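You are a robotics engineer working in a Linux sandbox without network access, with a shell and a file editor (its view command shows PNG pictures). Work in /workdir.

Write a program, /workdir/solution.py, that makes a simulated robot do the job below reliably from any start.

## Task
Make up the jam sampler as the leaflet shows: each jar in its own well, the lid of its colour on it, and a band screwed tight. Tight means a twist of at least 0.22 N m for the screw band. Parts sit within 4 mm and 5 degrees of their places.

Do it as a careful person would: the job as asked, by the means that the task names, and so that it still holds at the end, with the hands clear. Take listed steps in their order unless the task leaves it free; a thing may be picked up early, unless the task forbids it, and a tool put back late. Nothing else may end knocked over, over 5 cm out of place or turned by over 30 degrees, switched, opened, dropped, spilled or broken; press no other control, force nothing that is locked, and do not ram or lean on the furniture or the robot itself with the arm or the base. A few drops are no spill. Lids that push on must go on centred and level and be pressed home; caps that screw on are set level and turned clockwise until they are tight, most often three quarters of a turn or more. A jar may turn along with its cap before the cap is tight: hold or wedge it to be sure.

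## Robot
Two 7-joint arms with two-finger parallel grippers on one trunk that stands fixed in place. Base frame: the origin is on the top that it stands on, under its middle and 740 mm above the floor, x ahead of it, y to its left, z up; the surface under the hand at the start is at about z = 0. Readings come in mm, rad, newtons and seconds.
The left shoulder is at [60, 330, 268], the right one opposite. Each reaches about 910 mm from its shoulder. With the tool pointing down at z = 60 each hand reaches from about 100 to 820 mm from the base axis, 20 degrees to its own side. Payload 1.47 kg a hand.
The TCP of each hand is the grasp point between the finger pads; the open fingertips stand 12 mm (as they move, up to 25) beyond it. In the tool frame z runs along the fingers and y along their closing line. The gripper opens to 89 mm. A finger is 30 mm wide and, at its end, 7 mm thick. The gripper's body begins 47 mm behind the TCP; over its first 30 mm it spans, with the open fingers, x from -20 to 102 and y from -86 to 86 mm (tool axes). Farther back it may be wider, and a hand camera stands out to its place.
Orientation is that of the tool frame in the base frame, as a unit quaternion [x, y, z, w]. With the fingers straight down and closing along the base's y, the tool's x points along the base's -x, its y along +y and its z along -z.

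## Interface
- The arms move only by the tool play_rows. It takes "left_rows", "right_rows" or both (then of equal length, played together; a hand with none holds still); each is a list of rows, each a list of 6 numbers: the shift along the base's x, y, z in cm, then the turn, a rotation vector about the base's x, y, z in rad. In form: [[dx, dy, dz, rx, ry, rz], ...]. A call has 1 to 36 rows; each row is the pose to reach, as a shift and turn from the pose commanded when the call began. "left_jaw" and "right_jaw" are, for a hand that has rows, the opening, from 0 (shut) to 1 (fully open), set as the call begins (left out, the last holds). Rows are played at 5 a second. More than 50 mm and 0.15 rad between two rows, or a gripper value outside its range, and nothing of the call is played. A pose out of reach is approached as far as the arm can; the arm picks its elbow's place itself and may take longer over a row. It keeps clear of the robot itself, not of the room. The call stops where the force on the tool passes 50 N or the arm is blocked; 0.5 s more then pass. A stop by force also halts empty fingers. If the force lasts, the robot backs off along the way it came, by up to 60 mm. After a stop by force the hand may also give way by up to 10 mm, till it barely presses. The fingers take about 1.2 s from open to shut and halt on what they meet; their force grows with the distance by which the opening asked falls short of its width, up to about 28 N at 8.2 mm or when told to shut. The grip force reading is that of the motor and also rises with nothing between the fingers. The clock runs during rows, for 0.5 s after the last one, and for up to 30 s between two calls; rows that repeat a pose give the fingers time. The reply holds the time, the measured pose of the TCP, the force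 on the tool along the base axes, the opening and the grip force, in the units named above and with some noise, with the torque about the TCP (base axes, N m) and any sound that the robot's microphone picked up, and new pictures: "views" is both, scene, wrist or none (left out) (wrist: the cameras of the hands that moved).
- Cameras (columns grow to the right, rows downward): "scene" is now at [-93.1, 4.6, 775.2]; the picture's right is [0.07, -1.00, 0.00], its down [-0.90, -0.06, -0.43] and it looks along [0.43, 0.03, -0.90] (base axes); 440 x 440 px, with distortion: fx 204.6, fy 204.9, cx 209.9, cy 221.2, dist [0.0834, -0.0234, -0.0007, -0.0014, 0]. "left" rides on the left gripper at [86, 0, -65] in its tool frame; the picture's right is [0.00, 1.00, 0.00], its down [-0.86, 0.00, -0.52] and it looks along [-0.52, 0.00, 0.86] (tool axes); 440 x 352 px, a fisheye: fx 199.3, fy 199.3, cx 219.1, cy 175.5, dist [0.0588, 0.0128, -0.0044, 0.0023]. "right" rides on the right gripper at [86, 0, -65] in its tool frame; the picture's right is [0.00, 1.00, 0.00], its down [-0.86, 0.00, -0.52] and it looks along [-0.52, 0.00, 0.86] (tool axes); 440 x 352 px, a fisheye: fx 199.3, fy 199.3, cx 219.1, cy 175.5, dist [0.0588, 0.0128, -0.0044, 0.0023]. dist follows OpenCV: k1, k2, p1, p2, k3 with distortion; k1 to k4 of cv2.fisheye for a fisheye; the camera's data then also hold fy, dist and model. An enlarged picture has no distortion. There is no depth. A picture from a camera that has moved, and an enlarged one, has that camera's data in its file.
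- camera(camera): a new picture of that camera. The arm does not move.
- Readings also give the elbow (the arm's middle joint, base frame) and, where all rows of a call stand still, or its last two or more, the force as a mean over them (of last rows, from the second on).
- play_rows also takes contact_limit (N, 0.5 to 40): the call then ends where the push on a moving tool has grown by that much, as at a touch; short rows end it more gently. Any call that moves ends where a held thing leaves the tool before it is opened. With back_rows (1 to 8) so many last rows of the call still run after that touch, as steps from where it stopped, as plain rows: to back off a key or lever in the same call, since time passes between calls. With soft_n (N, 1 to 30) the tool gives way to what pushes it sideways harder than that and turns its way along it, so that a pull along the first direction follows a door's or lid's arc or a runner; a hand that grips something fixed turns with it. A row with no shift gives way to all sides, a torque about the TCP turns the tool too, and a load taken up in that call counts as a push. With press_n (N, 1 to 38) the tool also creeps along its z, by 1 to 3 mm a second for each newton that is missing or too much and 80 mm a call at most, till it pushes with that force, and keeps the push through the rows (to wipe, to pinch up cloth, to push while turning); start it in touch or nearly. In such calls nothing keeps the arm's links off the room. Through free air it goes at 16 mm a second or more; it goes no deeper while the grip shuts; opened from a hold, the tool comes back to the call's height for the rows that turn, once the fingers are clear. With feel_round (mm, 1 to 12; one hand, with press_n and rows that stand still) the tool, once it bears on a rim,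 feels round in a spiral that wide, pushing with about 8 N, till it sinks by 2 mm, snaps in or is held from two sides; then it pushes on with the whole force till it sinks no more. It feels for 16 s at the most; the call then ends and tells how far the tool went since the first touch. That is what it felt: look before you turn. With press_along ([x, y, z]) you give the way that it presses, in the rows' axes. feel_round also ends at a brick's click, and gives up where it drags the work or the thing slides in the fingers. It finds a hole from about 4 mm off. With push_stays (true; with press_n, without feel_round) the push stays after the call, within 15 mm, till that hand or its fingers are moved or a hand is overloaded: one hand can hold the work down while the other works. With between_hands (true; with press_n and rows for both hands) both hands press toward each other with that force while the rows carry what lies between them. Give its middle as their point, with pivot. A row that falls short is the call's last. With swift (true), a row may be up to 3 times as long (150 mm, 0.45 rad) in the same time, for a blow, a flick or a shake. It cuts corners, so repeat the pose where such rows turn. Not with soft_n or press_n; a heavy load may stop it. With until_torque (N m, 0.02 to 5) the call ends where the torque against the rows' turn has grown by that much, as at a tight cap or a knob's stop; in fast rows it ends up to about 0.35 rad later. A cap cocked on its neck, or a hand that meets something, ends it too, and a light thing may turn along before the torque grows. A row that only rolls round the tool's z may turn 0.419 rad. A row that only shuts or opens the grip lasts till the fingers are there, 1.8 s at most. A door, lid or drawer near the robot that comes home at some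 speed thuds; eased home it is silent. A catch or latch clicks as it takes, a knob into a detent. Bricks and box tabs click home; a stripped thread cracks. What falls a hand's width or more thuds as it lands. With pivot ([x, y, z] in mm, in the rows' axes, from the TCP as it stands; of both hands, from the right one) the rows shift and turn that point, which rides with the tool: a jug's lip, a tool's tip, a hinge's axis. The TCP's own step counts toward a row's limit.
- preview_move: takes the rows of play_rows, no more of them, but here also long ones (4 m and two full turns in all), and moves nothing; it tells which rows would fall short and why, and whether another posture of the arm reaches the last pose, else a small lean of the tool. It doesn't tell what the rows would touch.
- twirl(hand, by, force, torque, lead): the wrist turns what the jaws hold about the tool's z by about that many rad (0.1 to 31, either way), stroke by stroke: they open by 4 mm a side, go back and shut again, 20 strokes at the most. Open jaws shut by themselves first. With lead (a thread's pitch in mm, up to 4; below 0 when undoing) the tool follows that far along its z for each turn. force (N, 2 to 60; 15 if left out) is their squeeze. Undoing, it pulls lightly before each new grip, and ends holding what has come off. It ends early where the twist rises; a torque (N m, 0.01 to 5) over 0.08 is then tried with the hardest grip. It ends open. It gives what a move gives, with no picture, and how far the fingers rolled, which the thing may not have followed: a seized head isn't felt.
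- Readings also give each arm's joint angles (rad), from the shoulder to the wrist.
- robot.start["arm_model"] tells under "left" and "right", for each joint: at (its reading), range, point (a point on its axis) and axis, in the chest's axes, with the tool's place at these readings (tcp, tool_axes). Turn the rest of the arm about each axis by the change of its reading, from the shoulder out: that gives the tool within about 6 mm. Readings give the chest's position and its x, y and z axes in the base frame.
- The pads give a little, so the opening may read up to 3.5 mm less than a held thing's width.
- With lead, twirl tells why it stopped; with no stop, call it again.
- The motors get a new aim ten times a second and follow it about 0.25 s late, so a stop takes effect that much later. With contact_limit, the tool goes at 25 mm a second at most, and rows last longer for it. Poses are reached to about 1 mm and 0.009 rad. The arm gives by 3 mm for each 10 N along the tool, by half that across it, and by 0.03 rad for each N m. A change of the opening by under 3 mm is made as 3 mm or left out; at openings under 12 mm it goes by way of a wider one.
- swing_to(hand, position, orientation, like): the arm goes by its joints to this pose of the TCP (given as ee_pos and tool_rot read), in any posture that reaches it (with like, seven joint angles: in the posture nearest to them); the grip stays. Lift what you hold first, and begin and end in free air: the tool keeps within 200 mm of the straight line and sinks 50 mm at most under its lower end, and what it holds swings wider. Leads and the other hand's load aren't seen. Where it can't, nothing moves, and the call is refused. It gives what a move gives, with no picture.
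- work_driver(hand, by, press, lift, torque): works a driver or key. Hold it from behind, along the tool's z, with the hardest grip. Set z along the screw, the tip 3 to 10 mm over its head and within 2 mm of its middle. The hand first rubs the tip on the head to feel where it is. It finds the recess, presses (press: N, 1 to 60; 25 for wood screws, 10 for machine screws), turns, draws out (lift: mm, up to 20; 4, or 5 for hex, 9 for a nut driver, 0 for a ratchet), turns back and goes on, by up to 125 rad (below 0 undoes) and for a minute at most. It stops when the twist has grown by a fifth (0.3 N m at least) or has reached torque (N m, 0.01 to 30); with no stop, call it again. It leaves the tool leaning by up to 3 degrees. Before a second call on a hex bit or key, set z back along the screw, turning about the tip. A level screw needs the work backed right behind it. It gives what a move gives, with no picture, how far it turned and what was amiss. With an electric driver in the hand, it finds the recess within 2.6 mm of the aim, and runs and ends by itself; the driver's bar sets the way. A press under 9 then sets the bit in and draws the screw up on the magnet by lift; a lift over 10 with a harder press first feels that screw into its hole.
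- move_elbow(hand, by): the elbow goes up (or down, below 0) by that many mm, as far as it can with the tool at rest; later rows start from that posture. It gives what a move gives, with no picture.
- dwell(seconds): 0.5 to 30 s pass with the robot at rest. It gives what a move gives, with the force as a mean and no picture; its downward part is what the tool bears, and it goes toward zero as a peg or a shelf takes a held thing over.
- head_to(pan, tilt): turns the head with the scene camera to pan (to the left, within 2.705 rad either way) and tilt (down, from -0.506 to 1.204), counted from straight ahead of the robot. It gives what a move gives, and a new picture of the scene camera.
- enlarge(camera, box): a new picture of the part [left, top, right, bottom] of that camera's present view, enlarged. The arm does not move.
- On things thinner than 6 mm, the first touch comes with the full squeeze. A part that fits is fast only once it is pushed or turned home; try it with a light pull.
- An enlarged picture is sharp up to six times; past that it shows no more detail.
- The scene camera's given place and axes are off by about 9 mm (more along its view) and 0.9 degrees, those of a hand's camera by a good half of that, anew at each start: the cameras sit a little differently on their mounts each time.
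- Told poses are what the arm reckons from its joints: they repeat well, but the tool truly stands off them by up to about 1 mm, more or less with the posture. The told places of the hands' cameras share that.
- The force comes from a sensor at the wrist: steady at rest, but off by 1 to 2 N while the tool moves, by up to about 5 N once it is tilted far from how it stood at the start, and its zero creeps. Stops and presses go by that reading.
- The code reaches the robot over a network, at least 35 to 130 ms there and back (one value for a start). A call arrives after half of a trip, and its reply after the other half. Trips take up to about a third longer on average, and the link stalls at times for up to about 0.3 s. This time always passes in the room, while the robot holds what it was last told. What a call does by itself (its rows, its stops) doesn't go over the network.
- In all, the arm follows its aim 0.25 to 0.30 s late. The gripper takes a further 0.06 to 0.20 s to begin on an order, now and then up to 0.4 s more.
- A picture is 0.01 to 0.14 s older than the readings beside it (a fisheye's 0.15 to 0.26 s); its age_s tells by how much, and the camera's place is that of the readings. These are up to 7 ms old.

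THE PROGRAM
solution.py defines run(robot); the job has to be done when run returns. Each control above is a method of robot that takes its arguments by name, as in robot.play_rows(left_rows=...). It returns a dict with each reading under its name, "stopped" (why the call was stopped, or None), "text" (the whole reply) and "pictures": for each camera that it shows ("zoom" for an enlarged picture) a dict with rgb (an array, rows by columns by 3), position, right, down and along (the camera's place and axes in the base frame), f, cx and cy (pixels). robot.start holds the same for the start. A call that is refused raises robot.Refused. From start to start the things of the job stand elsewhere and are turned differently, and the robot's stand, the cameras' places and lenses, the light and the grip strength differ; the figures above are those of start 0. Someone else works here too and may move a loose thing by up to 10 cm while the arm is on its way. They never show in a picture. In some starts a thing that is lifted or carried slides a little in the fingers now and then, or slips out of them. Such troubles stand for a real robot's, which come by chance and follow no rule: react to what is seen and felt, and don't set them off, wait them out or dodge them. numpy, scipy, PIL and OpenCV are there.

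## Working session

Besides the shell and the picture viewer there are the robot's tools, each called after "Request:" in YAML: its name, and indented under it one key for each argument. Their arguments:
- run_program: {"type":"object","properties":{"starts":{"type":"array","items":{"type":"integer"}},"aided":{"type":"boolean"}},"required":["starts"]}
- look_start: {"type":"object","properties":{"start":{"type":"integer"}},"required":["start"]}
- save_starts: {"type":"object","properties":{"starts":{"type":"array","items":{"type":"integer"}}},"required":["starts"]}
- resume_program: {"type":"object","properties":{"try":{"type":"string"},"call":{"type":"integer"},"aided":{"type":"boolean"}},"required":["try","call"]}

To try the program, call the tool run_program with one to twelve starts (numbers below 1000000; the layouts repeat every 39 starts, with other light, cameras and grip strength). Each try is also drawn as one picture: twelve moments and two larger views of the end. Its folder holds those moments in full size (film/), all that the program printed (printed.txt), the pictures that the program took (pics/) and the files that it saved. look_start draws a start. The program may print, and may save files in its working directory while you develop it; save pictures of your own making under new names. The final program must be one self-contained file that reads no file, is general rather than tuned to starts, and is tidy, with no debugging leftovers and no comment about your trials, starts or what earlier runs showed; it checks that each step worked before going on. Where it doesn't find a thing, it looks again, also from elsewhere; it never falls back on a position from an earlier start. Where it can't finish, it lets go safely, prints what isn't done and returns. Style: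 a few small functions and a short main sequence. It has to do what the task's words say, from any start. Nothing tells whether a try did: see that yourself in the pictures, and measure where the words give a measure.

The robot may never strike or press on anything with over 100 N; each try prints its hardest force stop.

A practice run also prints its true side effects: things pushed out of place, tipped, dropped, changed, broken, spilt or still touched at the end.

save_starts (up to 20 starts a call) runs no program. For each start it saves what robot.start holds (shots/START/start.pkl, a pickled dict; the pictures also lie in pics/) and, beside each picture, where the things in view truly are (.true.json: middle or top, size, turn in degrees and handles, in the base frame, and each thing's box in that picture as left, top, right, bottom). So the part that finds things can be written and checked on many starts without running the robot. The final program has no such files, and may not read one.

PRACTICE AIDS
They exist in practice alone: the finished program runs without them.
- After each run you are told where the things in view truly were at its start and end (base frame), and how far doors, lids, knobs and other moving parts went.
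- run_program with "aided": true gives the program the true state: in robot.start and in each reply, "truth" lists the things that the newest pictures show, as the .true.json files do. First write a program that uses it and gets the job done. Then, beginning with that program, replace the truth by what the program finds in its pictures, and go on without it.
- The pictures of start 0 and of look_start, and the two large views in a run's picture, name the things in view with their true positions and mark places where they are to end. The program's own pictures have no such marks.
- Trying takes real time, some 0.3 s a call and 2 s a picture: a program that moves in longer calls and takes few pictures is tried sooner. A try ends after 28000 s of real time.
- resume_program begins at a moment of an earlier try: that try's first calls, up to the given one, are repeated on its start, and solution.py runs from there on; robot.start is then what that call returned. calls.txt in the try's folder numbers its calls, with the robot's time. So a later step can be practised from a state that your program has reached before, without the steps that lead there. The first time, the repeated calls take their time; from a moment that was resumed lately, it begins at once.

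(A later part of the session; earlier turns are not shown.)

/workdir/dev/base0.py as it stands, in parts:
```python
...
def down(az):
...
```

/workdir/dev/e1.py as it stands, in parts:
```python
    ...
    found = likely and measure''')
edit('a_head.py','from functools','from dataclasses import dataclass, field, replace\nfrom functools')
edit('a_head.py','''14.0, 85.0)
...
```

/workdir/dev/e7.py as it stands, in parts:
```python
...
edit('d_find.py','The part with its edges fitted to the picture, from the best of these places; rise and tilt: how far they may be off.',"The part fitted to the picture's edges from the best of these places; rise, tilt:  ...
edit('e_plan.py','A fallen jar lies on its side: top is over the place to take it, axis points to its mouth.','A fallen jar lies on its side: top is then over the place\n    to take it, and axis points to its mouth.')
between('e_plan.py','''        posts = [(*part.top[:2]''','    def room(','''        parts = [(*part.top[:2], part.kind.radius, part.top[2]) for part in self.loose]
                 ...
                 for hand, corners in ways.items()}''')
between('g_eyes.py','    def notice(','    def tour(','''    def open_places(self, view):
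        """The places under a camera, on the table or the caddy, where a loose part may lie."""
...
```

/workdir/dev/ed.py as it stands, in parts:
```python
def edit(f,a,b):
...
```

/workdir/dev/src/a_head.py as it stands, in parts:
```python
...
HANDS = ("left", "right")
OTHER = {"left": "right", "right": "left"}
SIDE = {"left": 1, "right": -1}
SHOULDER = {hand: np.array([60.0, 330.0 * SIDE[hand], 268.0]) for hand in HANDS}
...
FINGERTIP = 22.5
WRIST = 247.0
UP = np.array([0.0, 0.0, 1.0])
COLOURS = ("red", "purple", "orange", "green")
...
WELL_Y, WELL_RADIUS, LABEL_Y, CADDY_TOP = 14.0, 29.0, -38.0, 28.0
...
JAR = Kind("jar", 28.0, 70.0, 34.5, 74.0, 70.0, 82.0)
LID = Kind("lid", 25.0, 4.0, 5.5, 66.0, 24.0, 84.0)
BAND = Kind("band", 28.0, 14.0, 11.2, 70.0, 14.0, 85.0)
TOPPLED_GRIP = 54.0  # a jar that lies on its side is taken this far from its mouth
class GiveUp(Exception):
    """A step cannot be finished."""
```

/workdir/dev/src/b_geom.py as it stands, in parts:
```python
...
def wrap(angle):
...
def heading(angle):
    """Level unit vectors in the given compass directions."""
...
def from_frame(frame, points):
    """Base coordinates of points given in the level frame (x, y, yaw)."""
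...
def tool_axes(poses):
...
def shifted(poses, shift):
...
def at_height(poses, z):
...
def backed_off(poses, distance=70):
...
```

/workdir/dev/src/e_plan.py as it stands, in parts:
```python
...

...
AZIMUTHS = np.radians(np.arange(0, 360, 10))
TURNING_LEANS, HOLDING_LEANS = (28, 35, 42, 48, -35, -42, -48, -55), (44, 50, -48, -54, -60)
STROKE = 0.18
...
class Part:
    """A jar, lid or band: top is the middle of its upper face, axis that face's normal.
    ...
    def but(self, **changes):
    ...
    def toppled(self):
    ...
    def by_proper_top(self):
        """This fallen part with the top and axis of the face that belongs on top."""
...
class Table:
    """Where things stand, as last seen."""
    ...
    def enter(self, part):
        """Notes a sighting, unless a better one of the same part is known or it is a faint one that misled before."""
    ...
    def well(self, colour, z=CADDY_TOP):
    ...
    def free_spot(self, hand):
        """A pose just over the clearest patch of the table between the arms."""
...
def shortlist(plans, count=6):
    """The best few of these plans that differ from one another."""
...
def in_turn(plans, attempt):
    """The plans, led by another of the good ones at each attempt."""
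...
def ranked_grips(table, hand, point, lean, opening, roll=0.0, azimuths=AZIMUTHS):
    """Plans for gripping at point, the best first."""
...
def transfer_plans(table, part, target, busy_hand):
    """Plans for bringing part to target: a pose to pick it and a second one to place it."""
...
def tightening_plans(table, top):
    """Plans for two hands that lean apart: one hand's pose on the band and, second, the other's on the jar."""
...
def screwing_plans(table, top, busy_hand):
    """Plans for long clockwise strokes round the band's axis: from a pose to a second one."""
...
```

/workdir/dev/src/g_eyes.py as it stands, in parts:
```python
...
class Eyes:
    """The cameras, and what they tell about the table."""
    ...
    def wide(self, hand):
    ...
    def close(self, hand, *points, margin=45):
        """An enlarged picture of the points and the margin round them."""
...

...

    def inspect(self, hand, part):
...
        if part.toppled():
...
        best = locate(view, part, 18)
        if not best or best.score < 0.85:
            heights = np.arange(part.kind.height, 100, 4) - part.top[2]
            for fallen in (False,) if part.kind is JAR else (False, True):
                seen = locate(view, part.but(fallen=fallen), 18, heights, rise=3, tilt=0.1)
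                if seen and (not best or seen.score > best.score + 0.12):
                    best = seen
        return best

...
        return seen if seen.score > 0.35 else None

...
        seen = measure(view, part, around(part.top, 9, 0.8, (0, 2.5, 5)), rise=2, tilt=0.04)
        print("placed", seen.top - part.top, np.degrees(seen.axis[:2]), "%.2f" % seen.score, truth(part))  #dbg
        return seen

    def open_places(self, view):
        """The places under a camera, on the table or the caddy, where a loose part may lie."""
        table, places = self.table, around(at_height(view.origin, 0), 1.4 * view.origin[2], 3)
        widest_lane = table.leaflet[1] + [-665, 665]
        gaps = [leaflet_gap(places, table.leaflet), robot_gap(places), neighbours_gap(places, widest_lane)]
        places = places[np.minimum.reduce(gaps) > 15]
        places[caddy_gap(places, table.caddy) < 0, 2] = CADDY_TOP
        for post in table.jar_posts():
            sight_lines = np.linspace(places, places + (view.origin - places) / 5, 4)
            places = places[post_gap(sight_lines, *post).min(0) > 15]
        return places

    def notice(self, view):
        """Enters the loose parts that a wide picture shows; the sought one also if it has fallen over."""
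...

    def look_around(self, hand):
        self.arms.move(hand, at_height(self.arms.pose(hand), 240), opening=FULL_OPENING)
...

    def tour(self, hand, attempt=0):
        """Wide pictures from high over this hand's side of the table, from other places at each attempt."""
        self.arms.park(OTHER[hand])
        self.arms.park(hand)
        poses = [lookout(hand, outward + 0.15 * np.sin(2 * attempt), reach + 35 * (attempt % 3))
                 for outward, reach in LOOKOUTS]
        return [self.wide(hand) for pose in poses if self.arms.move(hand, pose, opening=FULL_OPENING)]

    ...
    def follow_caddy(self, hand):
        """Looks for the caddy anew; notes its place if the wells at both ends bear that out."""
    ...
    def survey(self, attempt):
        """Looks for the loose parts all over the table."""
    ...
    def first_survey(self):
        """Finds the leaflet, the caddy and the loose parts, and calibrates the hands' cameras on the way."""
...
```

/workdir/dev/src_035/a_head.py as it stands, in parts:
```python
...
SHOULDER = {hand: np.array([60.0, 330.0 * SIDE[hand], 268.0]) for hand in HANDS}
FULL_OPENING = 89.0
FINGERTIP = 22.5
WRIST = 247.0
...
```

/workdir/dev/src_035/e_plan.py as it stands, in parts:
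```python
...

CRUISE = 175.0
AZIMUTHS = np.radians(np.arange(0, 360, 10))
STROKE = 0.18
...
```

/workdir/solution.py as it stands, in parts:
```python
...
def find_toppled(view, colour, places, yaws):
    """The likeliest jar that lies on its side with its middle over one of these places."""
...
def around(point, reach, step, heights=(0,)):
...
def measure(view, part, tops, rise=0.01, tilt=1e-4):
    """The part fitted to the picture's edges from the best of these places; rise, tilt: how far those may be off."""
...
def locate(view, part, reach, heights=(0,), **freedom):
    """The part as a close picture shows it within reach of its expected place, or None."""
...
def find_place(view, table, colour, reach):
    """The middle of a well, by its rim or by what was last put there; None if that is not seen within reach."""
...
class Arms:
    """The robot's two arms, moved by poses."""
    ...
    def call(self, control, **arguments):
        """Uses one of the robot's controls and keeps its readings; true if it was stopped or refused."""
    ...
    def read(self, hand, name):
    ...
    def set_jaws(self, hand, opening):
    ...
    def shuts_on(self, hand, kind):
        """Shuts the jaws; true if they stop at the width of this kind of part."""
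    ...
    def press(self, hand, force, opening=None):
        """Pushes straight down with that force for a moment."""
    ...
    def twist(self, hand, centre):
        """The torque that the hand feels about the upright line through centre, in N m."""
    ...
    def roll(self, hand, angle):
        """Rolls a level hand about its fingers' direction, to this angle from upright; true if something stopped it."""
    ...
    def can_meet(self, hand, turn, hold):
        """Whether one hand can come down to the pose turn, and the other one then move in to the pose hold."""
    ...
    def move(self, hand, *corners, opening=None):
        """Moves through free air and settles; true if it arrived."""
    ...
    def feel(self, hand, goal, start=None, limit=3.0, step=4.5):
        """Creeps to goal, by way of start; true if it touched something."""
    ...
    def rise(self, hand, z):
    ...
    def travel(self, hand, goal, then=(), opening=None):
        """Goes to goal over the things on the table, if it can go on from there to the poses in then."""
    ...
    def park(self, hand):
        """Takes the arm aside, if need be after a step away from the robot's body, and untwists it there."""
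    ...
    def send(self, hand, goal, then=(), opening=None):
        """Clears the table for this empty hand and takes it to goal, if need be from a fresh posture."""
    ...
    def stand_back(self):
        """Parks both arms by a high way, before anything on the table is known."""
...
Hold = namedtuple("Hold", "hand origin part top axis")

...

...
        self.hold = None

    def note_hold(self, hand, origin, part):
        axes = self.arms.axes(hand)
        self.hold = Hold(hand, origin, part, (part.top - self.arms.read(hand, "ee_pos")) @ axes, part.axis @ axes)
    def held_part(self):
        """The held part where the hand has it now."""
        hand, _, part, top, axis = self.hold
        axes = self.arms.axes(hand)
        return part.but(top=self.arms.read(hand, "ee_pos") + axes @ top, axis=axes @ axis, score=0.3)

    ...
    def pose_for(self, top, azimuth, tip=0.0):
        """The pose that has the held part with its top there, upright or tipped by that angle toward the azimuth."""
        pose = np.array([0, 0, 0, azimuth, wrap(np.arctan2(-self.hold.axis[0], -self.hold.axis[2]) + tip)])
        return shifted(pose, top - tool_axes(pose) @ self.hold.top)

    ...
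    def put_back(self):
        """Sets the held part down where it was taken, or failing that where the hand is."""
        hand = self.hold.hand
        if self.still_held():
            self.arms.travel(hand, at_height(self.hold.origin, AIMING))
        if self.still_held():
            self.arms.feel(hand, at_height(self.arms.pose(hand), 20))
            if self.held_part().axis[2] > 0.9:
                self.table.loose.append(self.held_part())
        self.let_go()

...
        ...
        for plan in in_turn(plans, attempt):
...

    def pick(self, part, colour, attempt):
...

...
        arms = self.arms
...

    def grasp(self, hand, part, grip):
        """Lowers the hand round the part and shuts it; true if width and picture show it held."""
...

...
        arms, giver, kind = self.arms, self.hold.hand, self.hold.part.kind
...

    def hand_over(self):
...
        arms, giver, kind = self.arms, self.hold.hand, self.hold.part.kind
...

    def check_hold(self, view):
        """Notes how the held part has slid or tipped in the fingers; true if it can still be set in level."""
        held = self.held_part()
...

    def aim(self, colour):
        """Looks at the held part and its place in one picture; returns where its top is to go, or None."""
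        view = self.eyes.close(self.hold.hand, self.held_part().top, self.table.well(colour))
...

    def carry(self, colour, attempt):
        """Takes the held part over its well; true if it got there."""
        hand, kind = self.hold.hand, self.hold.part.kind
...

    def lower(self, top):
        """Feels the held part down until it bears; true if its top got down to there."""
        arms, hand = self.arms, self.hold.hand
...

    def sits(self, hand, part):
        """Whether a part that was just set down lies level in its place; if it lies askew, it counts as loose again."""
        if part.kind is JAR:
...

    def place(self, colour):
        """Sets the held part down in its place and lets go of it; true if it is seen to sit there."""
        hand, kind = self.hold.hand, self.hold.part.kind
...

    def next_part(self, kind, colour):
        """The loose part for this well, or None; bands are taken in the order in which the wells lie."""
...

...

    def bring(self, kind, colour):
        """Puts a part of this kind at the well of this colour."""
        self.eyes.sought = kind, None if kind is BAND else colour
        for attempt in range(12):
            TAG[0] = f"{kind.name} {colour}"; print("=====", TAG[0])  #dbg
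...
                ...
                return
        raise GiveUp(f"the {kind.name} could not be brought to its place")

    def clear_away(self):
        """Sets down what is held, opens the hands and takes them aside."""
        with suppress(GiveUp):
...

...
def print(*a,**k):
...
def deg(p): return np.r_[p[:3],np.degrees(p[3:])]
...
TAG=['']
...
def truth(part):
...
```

```bash
cd /workdir/dev; python3 - <<'E'
from ed import *
edit('g_eyes.py','''    def open_places(''','''    def close_on(self, hand, part, margin=45):
        return self.close(hand, part.top, part.top - part.kind.height * UP, margin=margin)

    def inspect(self, hand, part):
        """A loose part as the hand above it sees it: as before, else askew or upside down. None if it is gone."""
        if part.toppled():
            return self.inspect_toppled(hand, part)
        view = self.close_on(hand, part, margin=55)
        best = locate(view, part, 18)
        if not best or best.score < 0.85:
            heights = np.arange(part.kind.height, 100, 4) - part.top[2]
            for fallen in (False,) if part.kind is JAR else (False, True):
                seen = locate(view, part.but(fallen=fallen), 18, heights, rise=3, tilt=0.1)
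                if seen and (not best or seen.score > best.score + 0.12):
                    best = seen
        return best

    def inspect_toppled(self, hand, jar):
        middle = at_height(jar.top + (TOPPLED_GRIP - JAR.height / 2) * jar.axis, 0)
        view = self.close(hand, middle, middle + 2 * JAR.radius * UP, margin=65)
        seen = find_toppled(view, jar.colour, around(middle, 18, 2), np.radians(range(0, 360, 5)))
        print("toppled", seen.top - jar.top, seen.axis, "%.2f" % seen.score)  #dbg
        return seen if seen.score > 0.35 else None

    def inspect_placed(self, hand, part):
        """A part at a well, with its height and tilt, as the hand above it sees it."""
        view = self.close(hand, part.top, at_height(part.top, CADDY_TOP))
        seen = measure(view, part, around(part.top, 9, 0.8, (0, 2.5, 5)), rise=2, tilt=0.04)
        print("placed", seen.top - part.top, np.degrees(seen.axis[:2]), "%.2f" % seen.score, truth(part))  #dbg
        return seen

    def open_places(''')
edit('g_eyes.py','''    def tour(''','''    def look_around(self, hand):
        self.arms.move(hand, at_height(self.arms.pose(hand), 240), opening=FULL_OPENING)
        self.notice(self.wide(hand))

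    def tour(''')
E
cat > src/h_job.py <<'E'
# ---------------------------------------------------------------- picking and placing

AIMING = 195.0
MEETING = np.array([370.0, 0.0, 230.0])
CLOSE_UP_OFFSET = (0.7, 0.0, 0.9)  # a part between the fingers looks this much farther off and lower than it is
NUDGES = [(0, 0, 0), (0, 0, 0), (-1.3, 0, 0), (1.3, 0, 0), (0, -1.3, 0), (0, 1.3, 0)]
# origin: the pose at which to put the part back; top and axis: the part's, in the tool frame
Hold = namedtuple("Hold", "hand origin part top axis")


class Porter:
    """Brings parts to their wells, checking each move and trying again where it failed."""

    def __init__(self, table, arms, eyes):
        self.table, self.arms, self.eyes = table, arms, eyes
        self.hold = None

    def note_hold(self, hand, origin, part):
        axes = self.arms.axes(hand)
        self.hold = Hold(hand, origin, part, (part.top - self.arms.read(hand, "ee_pos")) @ axes, part.axis @ axes)

    def held_part(self):
        """The held part where the hand has it now."""
        hand, _, part, top, axis = self.hold
        axes = self.arms.axes(hand)
        return part.but(top=self.arms.read(hand, "ee_pos") + axes @ top, axis=axes @ axis, score=0.3)

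    def still_held(self):
        return abs(self.arms.read(self.hold.hand, "width") - 2 * self.hold.part.kind.radius + 1) < 3

    def pose_for(self, top, azimuth, tip=0.0):
        """The pose that has the held part with its top there, upright or tipped by that angle toward the azimuth."""
        pose = np.array([0, 0, 0, azimuth, wrap(np.arctan2(-self.hold.axis[0], -self.hold.axis[2]) + tip)])
        return shifted(pose, top - tool_axes(pose) @ self.hold.top)

    def let_go(self):
        hand, opening = self.hold.hand, self.hold.part.kind.opening
        self.hold = None
        self.arms.set_jaws(hand, opening)
        self.arms.rise(hand, HOVER)

    def put_back(self):
        """Sets the held part down where it was taken, or failing that where the hand is."""
        hand = self.hold.hand
        if self.still_held():
            self.arms.travel(hand, at_height(self.hold.origin, AIMING))
        if self.still_held():
            self.arms.feel(hand, at_height(self.arms.pose(hand), 20))
            if self.held_part().axis[2] > 0.9:
                self.table.loose.append(self.held_part())
        self.let_go()

    def approach(self, part, colour, attempt):
        """Sends a hand over the part, in a way that suits the well of this colour; returns the plan, or None."""
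        table, hover = self.table, max(122, part.top[2] + 60)
        table.lane += [part.top[1] - 170, part.top[1] + 170]
        plans = transfer_plans(table, part, table.well(colour, part.kind.end_top), self.arms.busy)
        for plan in in_turn(plans, attempt):
            print("plan", plan.hand, deg(plan.pose))  #dbg
            if self.arms.send(plan.hand, at_height(plan.pose, hover), [plan.pose], part.kind.opening):
                return plan
        return None

    def pick(self, part, colour, attempt):
        """Takes the part for the well of this colour, or notes where it has gone; true if it is in a hand."""
        table, plan = self.table, self.approach(part, colour, attempt)
        table.loose.remove(part)
        if not plan:
            return False
        seen = self.eyes.inspect(plan.hand, part)
        if not seen:
            table.missed.append(part)
            table.clutter = []
            self.eyes.look_around(plan.hand)
            return False
        shift = seen.top - part.top
        as_planned = np.linalg.norm(shift) < 8 and seen.axis @ part.axis > 0.97 and seen.fallen == part.fallen
        if as_planned and self.grasp(plan.hand, seen, shifted(plan.pose, shift)):
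            return not seen.fallen or self.hand_over()
        table.loose.append(seen)
        return False

    def reach_down(self, hand, grip):
        """Lowers the open hand to the pose grip; true if it got there, else notes what stopped the fingertips."""
        arms = self.arms
        if not arms.feel(hand, grip, at_height(grip, arms.pose(hand)[2]), limit=5) or arms.pose(hand)[2] < grip[2] + 2:
            return True
        for across in np.multiply([-1, 1], arms.read(hand, "width") / 2 + 4):
            x, y, z = arms.read(hand, "ee_pos") + arms.axes(hand) @ [0, across, FINGERTIP]
            self.table.clutter.append((x, y, 8, z + 5))
        return False

    def grasp(self, hand, part, grip):
        """Lowers the hand round the part and shuts it; true if width and picture show it held."""
        if not self.reach_down(hand, grip):
            return False
        if part.fallen and part.kind is LID:  # its thin rim lies on the table, so the fingertips have to stay down
            self.arms.press(hand, 18)
            self.arms.press(hand, 18, opening=0)
        else:
            self.arms.set_jaws(hand, 0)
        if part.toppled():
            seen = part.but(axis=-heading(grip[3]), score=1.0)
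        else:
            seen = measure(self.eyes.close_on(hand, part), part, around(part.top, 5, 0.5))
        print("gripped", seen.top - part.top, "%.2f" % seen.score, truth(seen))  #dbg
        self.note_hold(hand, grip, seen)
        if not self.still_held() or seen.score < 0.45:
            self.let_go()
        return bool(self.hold)

    def pass_across(self, offer, apart, roll):
        """Moves the held part into the other hand, rolled so that the fingers miss each other, and leaves it there."""
        arms, giver, kind = self.arms, self.hold.hand, self.hold.part.kind
        taker = OTHER[giver]
        if not arms.roll(taker, roll):
            arms.feel(giver, offer, limit=5)
            if arms.shuts_on(taker, kind):
                self.note_hold(taker, self.table.free_spot(taker), self.held_part())
            arms.set_jaws(OTHER[self.hold.hand], kind.opening)
            arms.move(giver, apart)
        arms.roll(taker, 0.0)

    def hand_over(self):
        """Gives a part that had fallen to the other hand, which takes it by its proper top; true if it did."""
        arms, giver, kind = self.arms, self.hold.hand, self.hold.part.kind
        self.note_hold(giver, self.hold.origin, self.held_part().by_proper_top())
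        taker, azimuth = OTHER[giver], SIDE[giver] * np.pi / 2
        offer = self.pose_for(MEETING, azimuth, -np.pi / 2)
        apart = shifted(offer, 70 * heading(azimuth))
        take = backed_off(np.append(MEETING, [azimuth, -np.pi / 2]), FINGERTIP - min(kind.grip + 1, 32))
        if arms.travel(giver, apart, [offer]) and arms.travel(taker, backed_off(take), [take], kind.opening):
            if arms.move(taker, take):
                self.pass_across(offer, apart, 0.0 if kind is JAR else azimuth)
            arms.move(taker, backed_off(take))
        print("handed", self.hold.hand == taker, truth(self.held_part()))  #dbg
        arms.park(OTHER[self.hold.hand])
        if self.hold.hand == giver:
            self.put_back()
            self.eyes.look_around(giver)
        return bool(self.hold)

    def check_hold(self, view):
        """Notes how the held part has slid or tipped in the fingers; true if it can still be set in level."""
        held = self.held_part()
        seen = measure(view, held, around(held.top, 4, 1, np.arange(-10, 4)), rise=3, tilt=0.05)
        seen.top += from_frame((0, 0, self.arms.pose(self.hold.hand)[3]), CLOSE_UP_OFFSET)
        print("held", seen.top - held.top, np.degrees(seen.axis[:2]), "%.2f" % seen.score, truth(held))  #dbg
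        if np.linalg.norm(seen.axis - held.axis) < 0.04:
            seen.axis = held.axis
            if seen.kind is JAR and np.linalg.norm(seen.top - held.top) < 2:
                seen.top = held.top
        if seen.score > 0.65:
            self.note_hold(self.hold.hand, self.hold.origin, seen)
        return seen.score > 0.65 and abs(self.hold.axis[1]) < 0.07

    def aim(self, colour):
        """Looks at the held part and its place in one picture; returns where its top is to go, or None."""
        view = self.eyes.close(self.hold.hand, self.held_part().top, self.table.well(colour))
        place = find_place(view, self.table, colour, 12) if self.check_hold(view) else None
        return None if place is None else at_height(place, self.hold.part.kind.end_top)

    def carry(self, colour, attempt):
        """Takes the held part over its well; true if it got there."""
        hand, kind = self.hold.hand, self.hold.part.kind
        top = self.table.well(colour, kind.end_top)
        plans = shortlist(ranked_grips(self.table, hand, top - kind.grip * UP, self.pose_for(top, 0)[4], kind.opening))
        for plan in in_turn(plans, attempt):
            goal = self.pose_for(top, plan.pose[3])
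            if not self.still_held() or self.arms.travel(hand, at_height(goal, AIMING), [goal]):
                return self.still_held()
        return False

    def lower(self, top):
        """Feels the held part down until it bears; true if its top got down to there."""
        arms, hand = self.arms, self.hold.hand
        goal = self.pose_for(top, arms.pose(hand)[3])
        high, low, deep = (shifted(goal, rise * UP) for rise in (30, 18, -4))
        limit = 6 if self.hold.part.kind is JAR else 2.5
        if arms.move(hand, high) and not arms.feel(hand, low, high, limit):
            arms.feel(hand, deep, low, limit, step=2)
        print("touch", self.held_part().top - top, truth(self.held_part()))  #dbg
        return self.still_held() and self.held_part().top[2] < top[2] + 7.5

    def sits(self, hand, part):
        """Whether a part that was just set down lies level in its place; if it lies askew, it counts as loose again."""
        if part.kind is JAR:
            return bool(locate(self.eyes.close(hand, part.top, at_height(part.top, CADDY_TOP)), part, 4))
        seen = self.eyes.inspect_placed(hand, part)
        off_aim, off_well = (np.hypot(*(seen.top - place)[:2]) for place in (part.top, self.table.well(part.colour)))
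        perched = part.kind is LID and off_well > 6 and seen.top[2] > LID.end_top + 0.3
        if seen.score > 0.5 and (off_aim > 3 or perched or np.linalg.norm(seen.axis[:2]) > 0.06):
            self.table.loose.append(seen)
            return False
        return seen.score > 0.5

    def place(self, colour):
        """Sets the held part down in its place and lets go of it; true if it is seen to sit there."""
        hand, kind = self.hold.hand, self.hold.part.kind
        for attempt, nudge in enumerate(NUDGES):
            top = self.aim(colour) if self.carry(colour, attempt) else None
            if top is not None and self.lower(top + nudge):
                if kind is BAND:
                    self.arms.press(hand, 7)
                self.let_go()
                if self.sits(hand, Part(kind, colour, top)):
                    self.table.filled[colour], self.table.clutter = kind, []
                    return True
                self.table.enter(Part(kind, colour, top, score=0.3))
            if not self.hold or not self.still_held() or (top is None and attempt):
                break
        if self.hold:
            self.put_back()
        self.eyes.look_around(hand)
        self.eyes.follow_caddy(hand)
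        return False

    def next_part(self, kind, colour):
        """The loose part for this well, or None; bands are taken in the order in which the wells lie."""
        def rank(part):
            return part.colour is None, part.score < 0.3, part.top[1] * np.sin(self.table.caddy[2])

        parts = [part for part in self.table.loose if part.kind is kind and part.colour in (colour, None)]
        return min(parts, key=rank, default=None)

    def bring(self, kind, colour):
        """Puts a part of this kind at the well of this colour."""
        self.eyes.sought = kind, None if kind is BAND else colour
        for attempt in range(12):
            TAG[0] = f"{kind.name} {colour}"; print("=====", TAG[0])  #dbg
            if attempt in (0, 8):
                self.table.missed = []
            if attempt in (4, 8) or not self.next_part(kind, colour):
                self.eyes.survey(attempt)
            part = self.next_part(kind, colour)
            if part and self.pick(part, colour, attempt) and self.place(colour):
                return
        raise GiveUp(f"the {kind.name} could not be brought to its place")

    def clear_away(self):
        """Sets down what is held, opens the hands and takes them aside."""
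        with suppress(GiveUp):
            if self.hold:
                self.put_back()
        for hand in sorted(HANDS, key=lambda hand: self.arms.pose(hand)[2]):
            with suppress(GiveUp):
                self.arms.set_jaws(hand, BAND.opening)
                self.arms.park(hand)


E
cat > src/i_screw.py <<'E'
# ---------------------------------------------------------------- screwing

TWISTS = [0.42, 0.38, 0.32, 0.3, 0.28] + [0.25] * 7  # N m that are enough after each stroke; a weak grip slips early


class Screwer:
    """Screws the bands down and tightens them."""

    def __init__(self, porter):
        self.porter, self.table, self.arms, self.eyes = porter, porter.table, porter.arms, porter.eyes

    def seated_band(self, colour):
        return Part(BAND, colour, self.table.well(colour, BAND.end_top))

    def run_down(self, hand, start, centre, angle):
        """Turns the band in strokes of this angle until it resists, pressing lightly so that the jar stands still."""
        arms = self.arms
        for _ in range(int(10 / angle) + 1):
            arms.set_jaws(hand, 0)
            resists = arms.turn(hand, centre, angle, 0.14, press_n=7, press_along=[0, 0, -1], until_torque=0.09)
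            print("stroke", truth(Part(BAND, None, centre)))  #dbg
            arms.set_jaws(hand, AJAR)
            if resists:
                return
            start = at_height(start, arms.pose(hand)[2])
            arms.feel(hand, shifted(start, 8 * UP), limit=6)
            arms.move(hand, start)

    def screw_on(self, colour):
        """Runs the band down its thread until it is seen seated."""
        arms, band = self.arms, self.seated_band(colour)
        for _, hand, first, last in screwing_plans(self.table, band.top, arms.busy):
            print("screw plan", hand, deg(first), deg(last))  #dbg
            if not arms.send(hand, at_height(first, HOVER), [first, last], AJAR):
                continue
            centre = self.eyes.inspect_placed(hand, band).top
            start = shifted(first, centre - band.top)
            if not arms.feel(hand, start, at_height(start, HOVER), limit=5):
                self.run_down(hand, start, centre, first[3] - last[3])
                arms.rise(hand, HOVER)
                seen = self.eyes.inspect_placed(hand, band)
                if seen.score > 0.5 and seen.top[2] < BAND.end_top + 1.5:
                    return
        raise GiveUp("the band does not run down its thread")

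    def stroke(self, hand, start, centre):
        """Grips the band anew and turns it in small steps, farther while the twist peaks; returns the highest twist."""
        arms, twists = self.arms, [0.0]
        arms.set_jaws(hand, AJAR)
        arms.feel(hand, start, limit=6)
        arms.call("dwell", seconds=0.5)
        slack = arms.twist(hand, centre)
        if arms.shuts_on(hand, BAND):
            for step in range(10):
                if twists[-1] > TWISTS[0] or (step >= 7 and twists[-1] < max(0.2, max(twists) - 0.03)):
                    break
                arms.turn(hand, centre, STROKE / 7, STROKE)
                twists.append(arms.twist(hand, centre) - slack)
                print("twist", "%.2f" % twists[-1], truth(Part(BAND, None, centre))[-7:], truth(Part(JAR, None, centre))[-7:])  #dbg
        return max(twists)

    def hold_and_wrench(self, hand, turn, hold, centre):
        """With this hand round the band, shuts the other on the jar and turns the band; true if it got tight."""
        arms, other = self.arms, OTHER[hand]
        if not arms.travel(other, backed_off(hold), [hold], AJAR):
            return False
        held = not arms.feel(other, hold, backed_off(hold), limit=6) and arms.shuts_on(other, JAR)
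        tight = held and any(self.stroke(hand, turn, centre) > enough for enough in TWISTS)
        arms.set_jaws(other, AJAR)
        arms.move(other, backed_off(hold))
        if not self.porter.hold:
            arms.set_jaws(hand, AJAR)
        arms.park(other)
        return tight

    def tighten_in_well(self, band, hand, turn, hold):
        """Tightens the band with its jar standing in the well; true if that worked."""
        print("tighten plan", hand, deg(turn), deg(hold))  #dbg
        if not self.arms.send(hand, at_height(turn, CRUISE), [turn], AJAR):
            return False
        seen = measure(self.eyes.close(hand, band.top), band, around(band.top, 12, 0.8))
        print("band", seen.top - band.top, "%.2f" % seen.score, truth(seen))  #dbg
        if seen.score < 0.6:
            self.eyes.follow_caddy(hand)
            return False
        turn, hold = shifted([turn, hold], seen.top - band.top)
        blocked = self.arms.feel(hand, turn, at_height(turn, CRUISE), limit=6)
        return not blocked and self.hold_and_wrench(hand, turn, hold, seen.top)

    def wrench_held_jar(self):
        """Takes a jar that is held by its band to where the other hand has room; true if the band got tight there."""
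        porter, hand = self.porter, self.porter.hold.hand
        turn = porter.pose_for(np.array([330, 200 * SIDE[hand], 232]), 0.3 * SIDE[hand])
        if not (self.arms.rise(hand, 215) and self.arms.travel(hand, turn)
                and porter.check_hold(self.eyes.close(hand, porter.held_part().top))):
            return False
        top = porter.held_part().top
        hold = backed_off(np.append(top - 48 * UP, [1.1 * SIDE[hand], -np.pi / 2]), 10)
        return self.hold_and_wrench(hand, turn, hold, top)

    def tighten_aloft(self, band, attempt):
        """Lifts the jar out of its well, tightens the band and sets the jar back; true if it got tight."""
        self.table.loose = [band]
        if not self.porter.pick(band, band.colour, attempt):
            return False
        del self.table.filled[band.colour]
        tight = self.wrench_held_jar()
        if not self.porter.place(band.colour):
            self.table.enter(band)  # a jar that slipped out may have dropped back into its well
            self.porter.bring(BAND, band.colour)
        return tight

    def tighten(self, colour):
        """Turns the band tight with one hand while the other holds the jar: in its well, if both get at it there."""
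        TAG[0] = f"tighten {colour}"; print("=====", TAG[0])  #dbg
        self.table.loose = []
        plans = iter(tightening_plans(self.table, self.seated_band(colour).top))
        for attempt in range(6):
            for hand in (OTHER[self.arms.busy], self.arms.busy):
                self.arms.park(hand)
            band = self.seated_band(colour)
            plan = attempt < 3 and next((plan for plan in plans if self.arms.can_meet(*plan[1:])), None)
            if self.tighten_in_well(band, *plan[1:]) if plan else self.tighten_aloft(band, attempt):
                return
        raise GiveUp("the band could not be turned tight")


E
cat > src/j_main.py <<'E'
# ---------------------------------------------------------------- the job

def leaflet_steps(porter, screwer):
    """The leaflet's steps in their order: a description and an action each."""
    steps = [(f"{colour} jar in its well", partial(porter.bring, JAR, colour)) for colour in COLOURS]
    steps += [(f"lid on the {colour} jar", partial(porter.bring, LID, colour)) for colour in COLOURS]
    for colour in COLOURS:
        steps += [(f"band on the {colour} jar", partial(porter.bring, BAND, colour)),
                  (f"band of the {colour} jar screwed down", partial(screwer.screw_on, colour))]
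    return steps + [(f"band of the {colour} jar tight", partial(screwer.tighten, colour)) for colour in COLOURS]


def run(robot):
    table = Table()
    arms = Arms(robot, table)
    eyes = Eyes(robot, arms, table)
    porter = Porter(table, arms, eyes)
    steps = leaflet_steps(porter, Screwer(porter))
    try:
        arms.stand_back()
        eyes.first_survey()
        for part in table.loose: print("loose", part.kind.name, part.colour, part.top, "%.2f" % part.score, truth(part))  #dbg
        while steps:
            steps[0][1]()
            print("Done:", steps.pop(0)[0])
    except GiveUp as problem:
        print(f"Stopped: {problem}. Not done:", "; ".join(description for description, _ in steps))
    porter.clear_away()
E
sed -i 's/, 66)/, AJAR)/g; s/, 66, /, AJAR, /g' src/b_geom.py src/e_plan.py
python3 - <<'E'
from ed import *
edit('a_head.py','FULL_OPENING = 89.0\n','FULL_OPENING, AJAR = 89.0, 66.0\n')
edit('e_plan.py','CRUISE = 175.0\n','CRUISE, HOVER = 175.0, 160.0\n')
E
cd ..; dev/build.sh final; awk 'length>120{print FNR": "$0}' solution.py; grep -n AJAR dev/src/[a-e]*.py | cut -c1-110; python3 -m pyflakes solution.py 2>&1 | head -3; dev/build.sh
```

```text
1429 solution.py
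dev/src/a_head.py:20:FULL_OPENING, AJAR = 89.0, 66.0
dev/src/b_geom.py:115:    centres, radii = arm_balls(hand, poses, AJAR)
dev/src/b_geom.py:116:    others = arm_balls(OTHER[hand], other_pose[None], AJAR)[0][0]
dev/src/e_plan.py:84:        room = np.minimum.reduce([self.room(hand, poses + [0, 0, 0, roll, 0], AJAR) for r
dev/src/e_plan.py:136:    room = np.minimum.reduce([table.room(hand, backed_off(poses, distance), AJAR, point)
dev/src/e_plan.py:165:        room = np.minimum(table.room(hand, poses, AJAR, top), table.room(hand, at_height
python3.13: No module named pyflakes
1507 solution.py
```

```bash
cd /workdir; ls; cat dev/build.sh; wc -l solution.py dev/src/*.py
```

```text
__pycache__
dev
pics
runs
shots
solution.py
start0
view
#!/bin/bash
# build.sh final | build.sh [extra files]   (lines ending in #dbg are left out of the final build)
cd /workdir
if [ "$1" = final ]; then cat dev/src/*.py | grep -v '#dbg$' > solution.py; else cat dev/src/*.py dev/dbg.py "$@" > solution.py; fi
python3 -m py_compile solution.py && wc -l solution.py
  1507 solution.py
    40 dev/src/a_head.py
   146 dev/src/b_geom.py
   124 dev/src/c_view.py
   217 dev/src/d_find.py
   193 dev/src/e_plan.py
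   167 dev/src/f_arms.py
   156 dev/src/g_eyes.py
   250 dev/src/h_job.py
   127 dev/src/i_screw.py
    28 dev/src/j_main.py
  2955 total
```

```bash
cd /workdir; cat dev/src/a_head.py dev/src/b_geom.py dev/src/c_view.py
```

```text
"""Makes up the jam sampler: jars into their wells, lids on, bands on and tight.

Lengths are in mm, angles in rad. A pose is [x, y, z, azimuth, lean]: the TCP, the compass
direction of the hand's camera, and how far the wrist leans over in that direction.
"""
from collections import namedtuple
from contextlib import suppress
from functools import partial
from itertools import combinations, product

import cv2
import numpy as np
from scipy.optimize import least_squares
from scipy.spatial.transform import Rotation

HANDS = ("left", "right")
OTHER = {"left": "right", "right": "left"}
SIDE = {"left": 1, "right": -1}
SHOULDER = {hand: np.array([60.0, 330.0 * SIDE[hand], 268.0]) for hand in HANDS}
FULL_OPENING, AJAR = 89.0, 66.0
FINGERTIP = 22.5
WRIST = 247.0
UP = np.array([0.0, 0.0, 1.0])

COLOURS = ("red", "purple", "orange", "green")
WELL_X = dict(zip(COLOURS, (-129.0, -43.0, 43.0, 129.0)))
WELL_Y, WELL_RADIUS, LABEL_Y, CADDY_TOP = 14.0, 29.0, -38.0, 28.0

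# grip: depth of the fingertips under the top; start_top, end_top: height of the top before and after placing
Kind = namedtuple("Kind", "name radius height grip opening start_top end_top")
JAR = Kind("jar", 28.0, 70.0, 34.5, 74.0, 70.0, 82.0)
LID = Kind("lid", 25.0, 4.0, 5.5, 66.0, 24.0, 84.0)
BAND = Kind("band", 28.0, 14.0, 11.2, 70.0, 14.0, 85.0)
TOPPLED_GRIP = 54.0  # a jar that lies on its side is taken this far from its mouth


class GiveUp(Exception):
    """A step cannot be finished."""


# ---------------------------------------------------------------- geometry

def wrap(angle):
    return (angle + np.pi) % (2 * np.pi) - np.pi


def heading(angle):
    """Level unit vectors in the given compass directions."""
    angle = np.asarray(angle, float)
    return np.stack([np.cos(angle), np.sin(angle), np.zeros_like(angle)], -1)


def from_frame(frame, points):
    """Base coordinates of points given in the level frame (x, y, yaw)."""
    axes = np.array([heading(frame[2]), heading(frame[2] + np.pi / 2), UP])
    return np.asarray(points) @ axes + [frame[0], frame[1], 0]


def to_frame(frame, points):
    return from_frame((0, 0, -frame[2]), points - [frame[0], frame[1], 0])


def tool_axes(poses):
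    out, lean = heading(poses[..., 3]), poses[..., 4:5]
    x = np.cos(lean) * out - np.sin(lean) * UP
    z = -np.sin(lean) * out - np.cos(lean) * UP
    return np.stack([x, np.cross(z, x), z], -1)


def wrist_offset(hand, poses):
    """The wrist as seen from the shoulder."""
    return poses[..., :3] - WRIST * tool_axes(poses)[..., 2] - SHOULDER[hand]


def bearing(hand, poses):
    offset = wrist_offset(hand, poses)
    return np.arctan2(offset[..., 1], offset[..., 0])


def shifted(poses, shift):
    poses = np.array(poses, float)
    poses[..., :3] += shift
    return poses


def at_height(poses, z):
    poses = np.array(poses, float)
    poses[..., 2] = z
    return poses


def backed_off(poses, distance=70):
    return shifted(poses, -distance * tool_axes(poses)[..., 2])


def grip_poses(hand, point, azimuths, lean):
    """Poses whose pads close on the upright line through point, their lowest corners level with it."""
    poses = np.array([[0, 0, 0, azimuth, lean] for azimuth in azimuths], float)
    across = np.clip(24 * np.sin(lean), -15, 15)
    rise = (15 - abs(across)) * abs(np.sin(lean))
    poses[:, :3] = point + rise * UP - tool_axes(poses) @ [across, 0, FINGERTIP]
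    poses[:, 3] = bearing(hand, poses) + wrap(poses[:, 3] - bearing(hand, poses))
    return poses


def sweep(hand, start, end, step=42.0, turn=0.135):
    """Poses from start to end, eased at both ends, with the wrist on an arc round its shoulder."""
    ends = np.array([start, end])
    radii, bearings = np.linalg.norm(wrist_offset(hand, ends)[:, :2], axis=1), bearing(hand, ends)

    def between(shares):
        poses = start + shares[:, None] * (end - start)
        arc = np.interp(shares, [0, 1], radii)[:, None] * heading(np.interp(shares, [0, 1], bearings))
        poses[:, :2] += (arc - wrist_offset(hand, poses))[:, :2]
        return poses

    pace = np.diff(between(np.linspace(0, 1, 21)), axis=0) * 20
    count = int(max(np.linalg.norm(pace[:, :3], axis=1).max() / step, np.linalg.norm(pace[0, 3:]) / turn)) + 1
    return between(np.append((np.arange(count) + 0.5) / count, 1))


def path(hand, corners):
    """Poses through all corners, after the first."""
    kept = [corners[0]]
    for corner in corners[1:-1]:
        if min(np.abs((corner - near) * [1, 1, 1, 100, 100]).max() for near in (kept[-1], corners[-1])) > 3:
            kept.append(corner)
    return np.vstack([sweep(hand, *leg) for leg in zip(kept, kept[1:] + corners[-1:])])


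def forearm(hand, poses):
    """Points along the forearm, from the wrist to an elbow that stands straight up."""
    outward = heading(bearing(hand, poses))
    end = wrist_offset(hand, poses) - 76 * outward
    span = np.linalg.norm(end, axis=-1, keepdims=True)
    pitch = np.arcsin(end[:, 2:] / span) + np.arccos(np.clip((span**2 + 298**2 - 351**2) / (2 * 298 * span), -1, 1))
    elbow = 298 * (np.cos(pitch) * outward + np.sin(pitch) * UP)
    return SHOULDER[hand] + np.linspace(end, elbow, 6, axis=1)


def arm_balls(hand, poses, opening):
    """Centres and radii of balls that fill the fingers, gripper, camera, wrist and forearm."""
    y = opening / 2
    finger = [(x, y + 4, z, 4.5) for x in (-10.5, 10.5) for z in (17, 10, 3, -4, -11)]
    finger += [(0, y + 6, 2, 7), (0, y + 13, -18, 14), (0, y + 22, -40, 17), (0, y / 2 + 30, -66, 20), (0, 20, -70, 23)]
    body = [(0, 0, -115, 48), (-46, 0, -105, 30), (90, 0, -75, 24), (60, 0, -115, 26),
            (0, 0, -160, 45), (0, 0, -205, 45), (0, 0, -WRIST, 55)]
    balls = np.vstack([finger, np.multiply(finger, [1, -1, 1, 1]), body])
    centres = poses[:, None, :3] + np.einsum("nij,kj->nki", tool_axes(poses), balls[:, :3])
    return np.concatenate([centres, forearm(hand, poses)], 1), np.append(balls[:, 3], [52, 55, 60, 65, 70, 75])


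def arms_gap(hand, poses, other_pose):
    """For each pose of one arm, its distance from the other arm."""
    centres, radii = arm_balls(hand, poses, AJAR)
    others = arm_balls(OTHER[hand], other_pose[None], AJAR)[0][0]
    return (np.linalg.norm(centres[:, :, None] - others, axis=-1) - radii[:, None] - radii).min((1, 2))


def post_gap(points, x, y, radius, top):
    """Distance of points from an upright cylinder."""
    side, over = np.hypot(points[..., 0] - x, points[..., 1] - y) - radius, points[..., 2] - top
    return np.hypot(np.maximum(side, 0), np.maximum(over, 0)) + np.minimum(np.maximum(side, over), 0)


def caddy_gap(points, caddy):
    return (np.abs(to_frame(caddy, points)) - [178, 54, CADDY_TOP]).max(-1)


def leaflet_gap(points, leaflet):
    x, y, z = np.moveaxis(to_frame(leaflet, points), -1, 0)
    return np.maximum.reduce([np.abs(x) - 210, 0.5 * z - 0.866 * (y + 96), z - 265])


def neighbours_gap(points, lane):
    """Distance of points from the back of the table outside this job's lane, where tall things may stand."""
    x, y, z = np.moveaxis(points, -1, 0)
    return np.maximum.reduce([np.minimum(y - min(lane), max(lane) - y), 480 - x, z - 320])


def robot_gap(points):
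    """Distance of points from the camera mast and the arms' columns."""
    posts = [(0, 0, 50, 60), (30, 0, 30, 103), (-25, 0, 28, 800), (60, 330, 63, 330), (60, -330, 63, 330)]
    return np.minimum.reduce([post_gap(points, *post) for post in posts])


# ---------------------------------------------------------------- cameras

# hue and its tolerance in degrees, then the saturations from which a tint begins to count and counts fully
TINTS = {"red": (-2, 16, 0.12, 0.3), "purple": (-75, 40, 0.06, 0.18), "orange": (29, 11, 0.3, 0.55),
         "green": (120, 35, 0.1, 0.25), "gold": (49, 16, 0.12, 0.27)}


def grid(*axes):
    return np.stack(np.meshgrid(*axes, indexing="ij"), -1).reshape(-1, len(axes)).astype(float)


def ramp(values, low, high):
    return np.clip((values - low) / (high - low), 0, 1)


class View:
    """A picture with its camera's place; error is how that camera sits off on its mount, grey its colour cast."""

    def __init__(self, picture, error=np.zeros(6), grey=None):
        self.picture = picture
        self.set_error(error)
        self.rgb = cv2.GaussianBlur(picture["rgb"].astype(np.float32), (0, 0), 0.7)
        self.grey = self.table_grey() if grey is None else grey
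        self.rgb /= np.float32(110 * self.grey)
        hue, saturation, value = cv2.split(cv2.cvtColor(self.rgb, cv2.COLOR_RGB2HSV))
        saturation = saturation * value / (value + 0.1)
        self.tints = {name: ramp(abs((hue - middle + 180) % 360 - 180), width, 0.6 * width) * ramp(saturation, *limits)
                      for name, (middle, width, *limits) in TINTS.items()}
        self.tints.update(any=ramp(saturation, 0.15, 0.35), pale=np.log(self.rgb.min(-1) + 0.1),
                          bright=np.log(self.rgb[..., :2].min(-1) + 0.1))

    def set_error(self, error):
        told = np.array([self.picture[name] for name in ("right", "down", "along")], float).T
        self.origin = np.array(self.picture["position"], float) + told @ error[:3]
        self.axes = told @ Rotation.from_rotvec(error[3:]).as_matrix()

    def table_grey(self):
        colours = self.sample(grid(np.arange(50, 650, 12), np.arange(-600, 600, 12), [0]))
        colours = colours[colours.min(1) > np.maximum(25, 0.65 * colours.max(1))]
        return np.median(colours / colours.mean(1, keepdims=True), 0) if len(colours) else np.ones(3)

    def blurred(self, tint, length):
        """The picture of a tint, blurred by about that length on the table."""
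        return cv2.GaussianBlur(self.tints[tint], (0, 0), length * self.picture["f"] / self.origin[2])

    def project(self, points):
        lens = self.picture
        x, y, z = np.moveaxis((points - self.origin) @ self.axes, -1, 0)
        if lens.get("model") == "fisheye":
            off_axis = np.maximum(np.hypot(x, y), 1e-9)
            angle = np.arctan2(off_axis, z)
            scale = angle * np.polyval([*lens["dist"][::-1], 1], angle**2) / off_axis
        else:
            scale = 1 / np.maximum(z, 1e-3)
            if "dist" in lens:
                square = np.minimum((x * x + y * y) * scale**2, 3)
                scale = scale * (1 + lens["dist"][0] * square + lens["dist"][1] * square**2)
        return np.stack([lens["cx"] + lens["f"] * x * scale, lens["cy"] + lens.get("fy", lens["f"]) * y * scale], -1)

    def lookup(self, pixels, image=None):
        """The picture's values at pixels; 0 outside it."""
        image = self.rgb if image is None else image
        flat = pixels.astype(np.float32).reshape(-1, 2)
        padded = np.pad(flat, ((0, 1024 - len(flat) % 1024), (0, 0))).reshape(-1, 1024, 2)
        values = cv2.remap(image, padded, None, cv2.INTER_LINEAR).reshape(-1, *image.shape[2:])
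        return values[:len(flat)].reshape(*pixels.shape[:-1], *image.shape[2:])

    def sample(self, points, image=None):
        return self.lookup(self.project(points), image)

    def crossings(self, dashes):
        """The pixel of each dash in space, and the picture's direction across it."""
        ends = self.project(dashes)
        across = (ends[..., 1, ::-1] - ends[..., 0, ::-1]) * [1, -1]
        return ends[..., 0, :], across / np.linalg.norm(across, axis=-1, keepdims=True)

    def contrast(self, pixels, across):
        before, after = self.lookup(pixels - across), self.lookup(pixels + across)
        return np.linalg.norm(after - before, axis=-1) * (np.minimum(before, after).max(-1) > 0.05)

    def best_place(self, dashes, places):
        """The place at which the dashes lie on the most edges."""
        pixels, across = self.crossings(places[:, None, None] + dashes)
        width = max(0.7 * self.picture["f"] / np.linalg.norm(places[0] - self.origin), 1)
        return places[np.tanh(4 * self.contrast(pixels, width * across)).sum(1).argmax()]

    def snap(self, dashes, reach):
        """For each dash: the pixel of the clearest edge within reach, and the mm per pixel across it (0 if none)."""
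        pixels, across = self.crossings(dashes)
        size = np.linalg.norm(dashes[:, 0] - self.origin, axis=1, keepdims=True) / self.picture["f"]
        steps = np.linspace(-1, 1, 41)
        trials = pixels[:, None] + (across * np.maximum(reach / size, 2))[:, None] * steps[:, None]
        contrast = self.contrast(trials, (across * np.maximum(0.4 / size, 1))[:, None]) * (1 - 0.4 * steps**2)
        best = contrast.argmax(1)
        clear = (contrast.max(1) > 0.04) & (np.abs(steps[best]) < 1)
        return trials[np.arange(len(best)), best], across * size * clear[:, None]


def fit_edges(views, outline, start, spread, reaches):
    """The figures near start for which outline(figures, view) lies on edges, and the share of it that does."""
    def misfit(figures):
        gaps = [((view.project(outline(figures, view)[:, 0]) - pixels) * across).sum(1)
                for view, (pixels, across) in zip(views, edges)]
        return np.concatenate(gaps)

    def residuals(offsets):
        gaps = misfit(start + offsets * spread) / (reach / 5)
        return np.append(np.sign(gaps) * np.sqrt(np.log1p(gaps**2)), offsets)

    offsets = np.zeros(len(start))
    for reach in reaches:
        edges = [view.snap(outline(start + offsets * spread, view), reach) for view in views]
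        offsets = least_squares(residuals, offsets, method="lm", ftol=1e-4).x
    seen = np.concatenate([across.any(1) for _, across in edges])
    return start + offsets * spread, np.mean(seen & (np.abs(misfit(start + offsets * spread)) < reach / 3))


def best_frame(score, places, yaws):
    """The level frame (x, y, yaw) with the highest score(places, yaw), and that score."""
    scores = np.array([score(places[:, None], yaw) for yaw in yaws])
    i, j = np.unravel_index(scores.argmax(), scores.shape)
    return np.append(places[j, :2], yaws[i]), scores.max()
```

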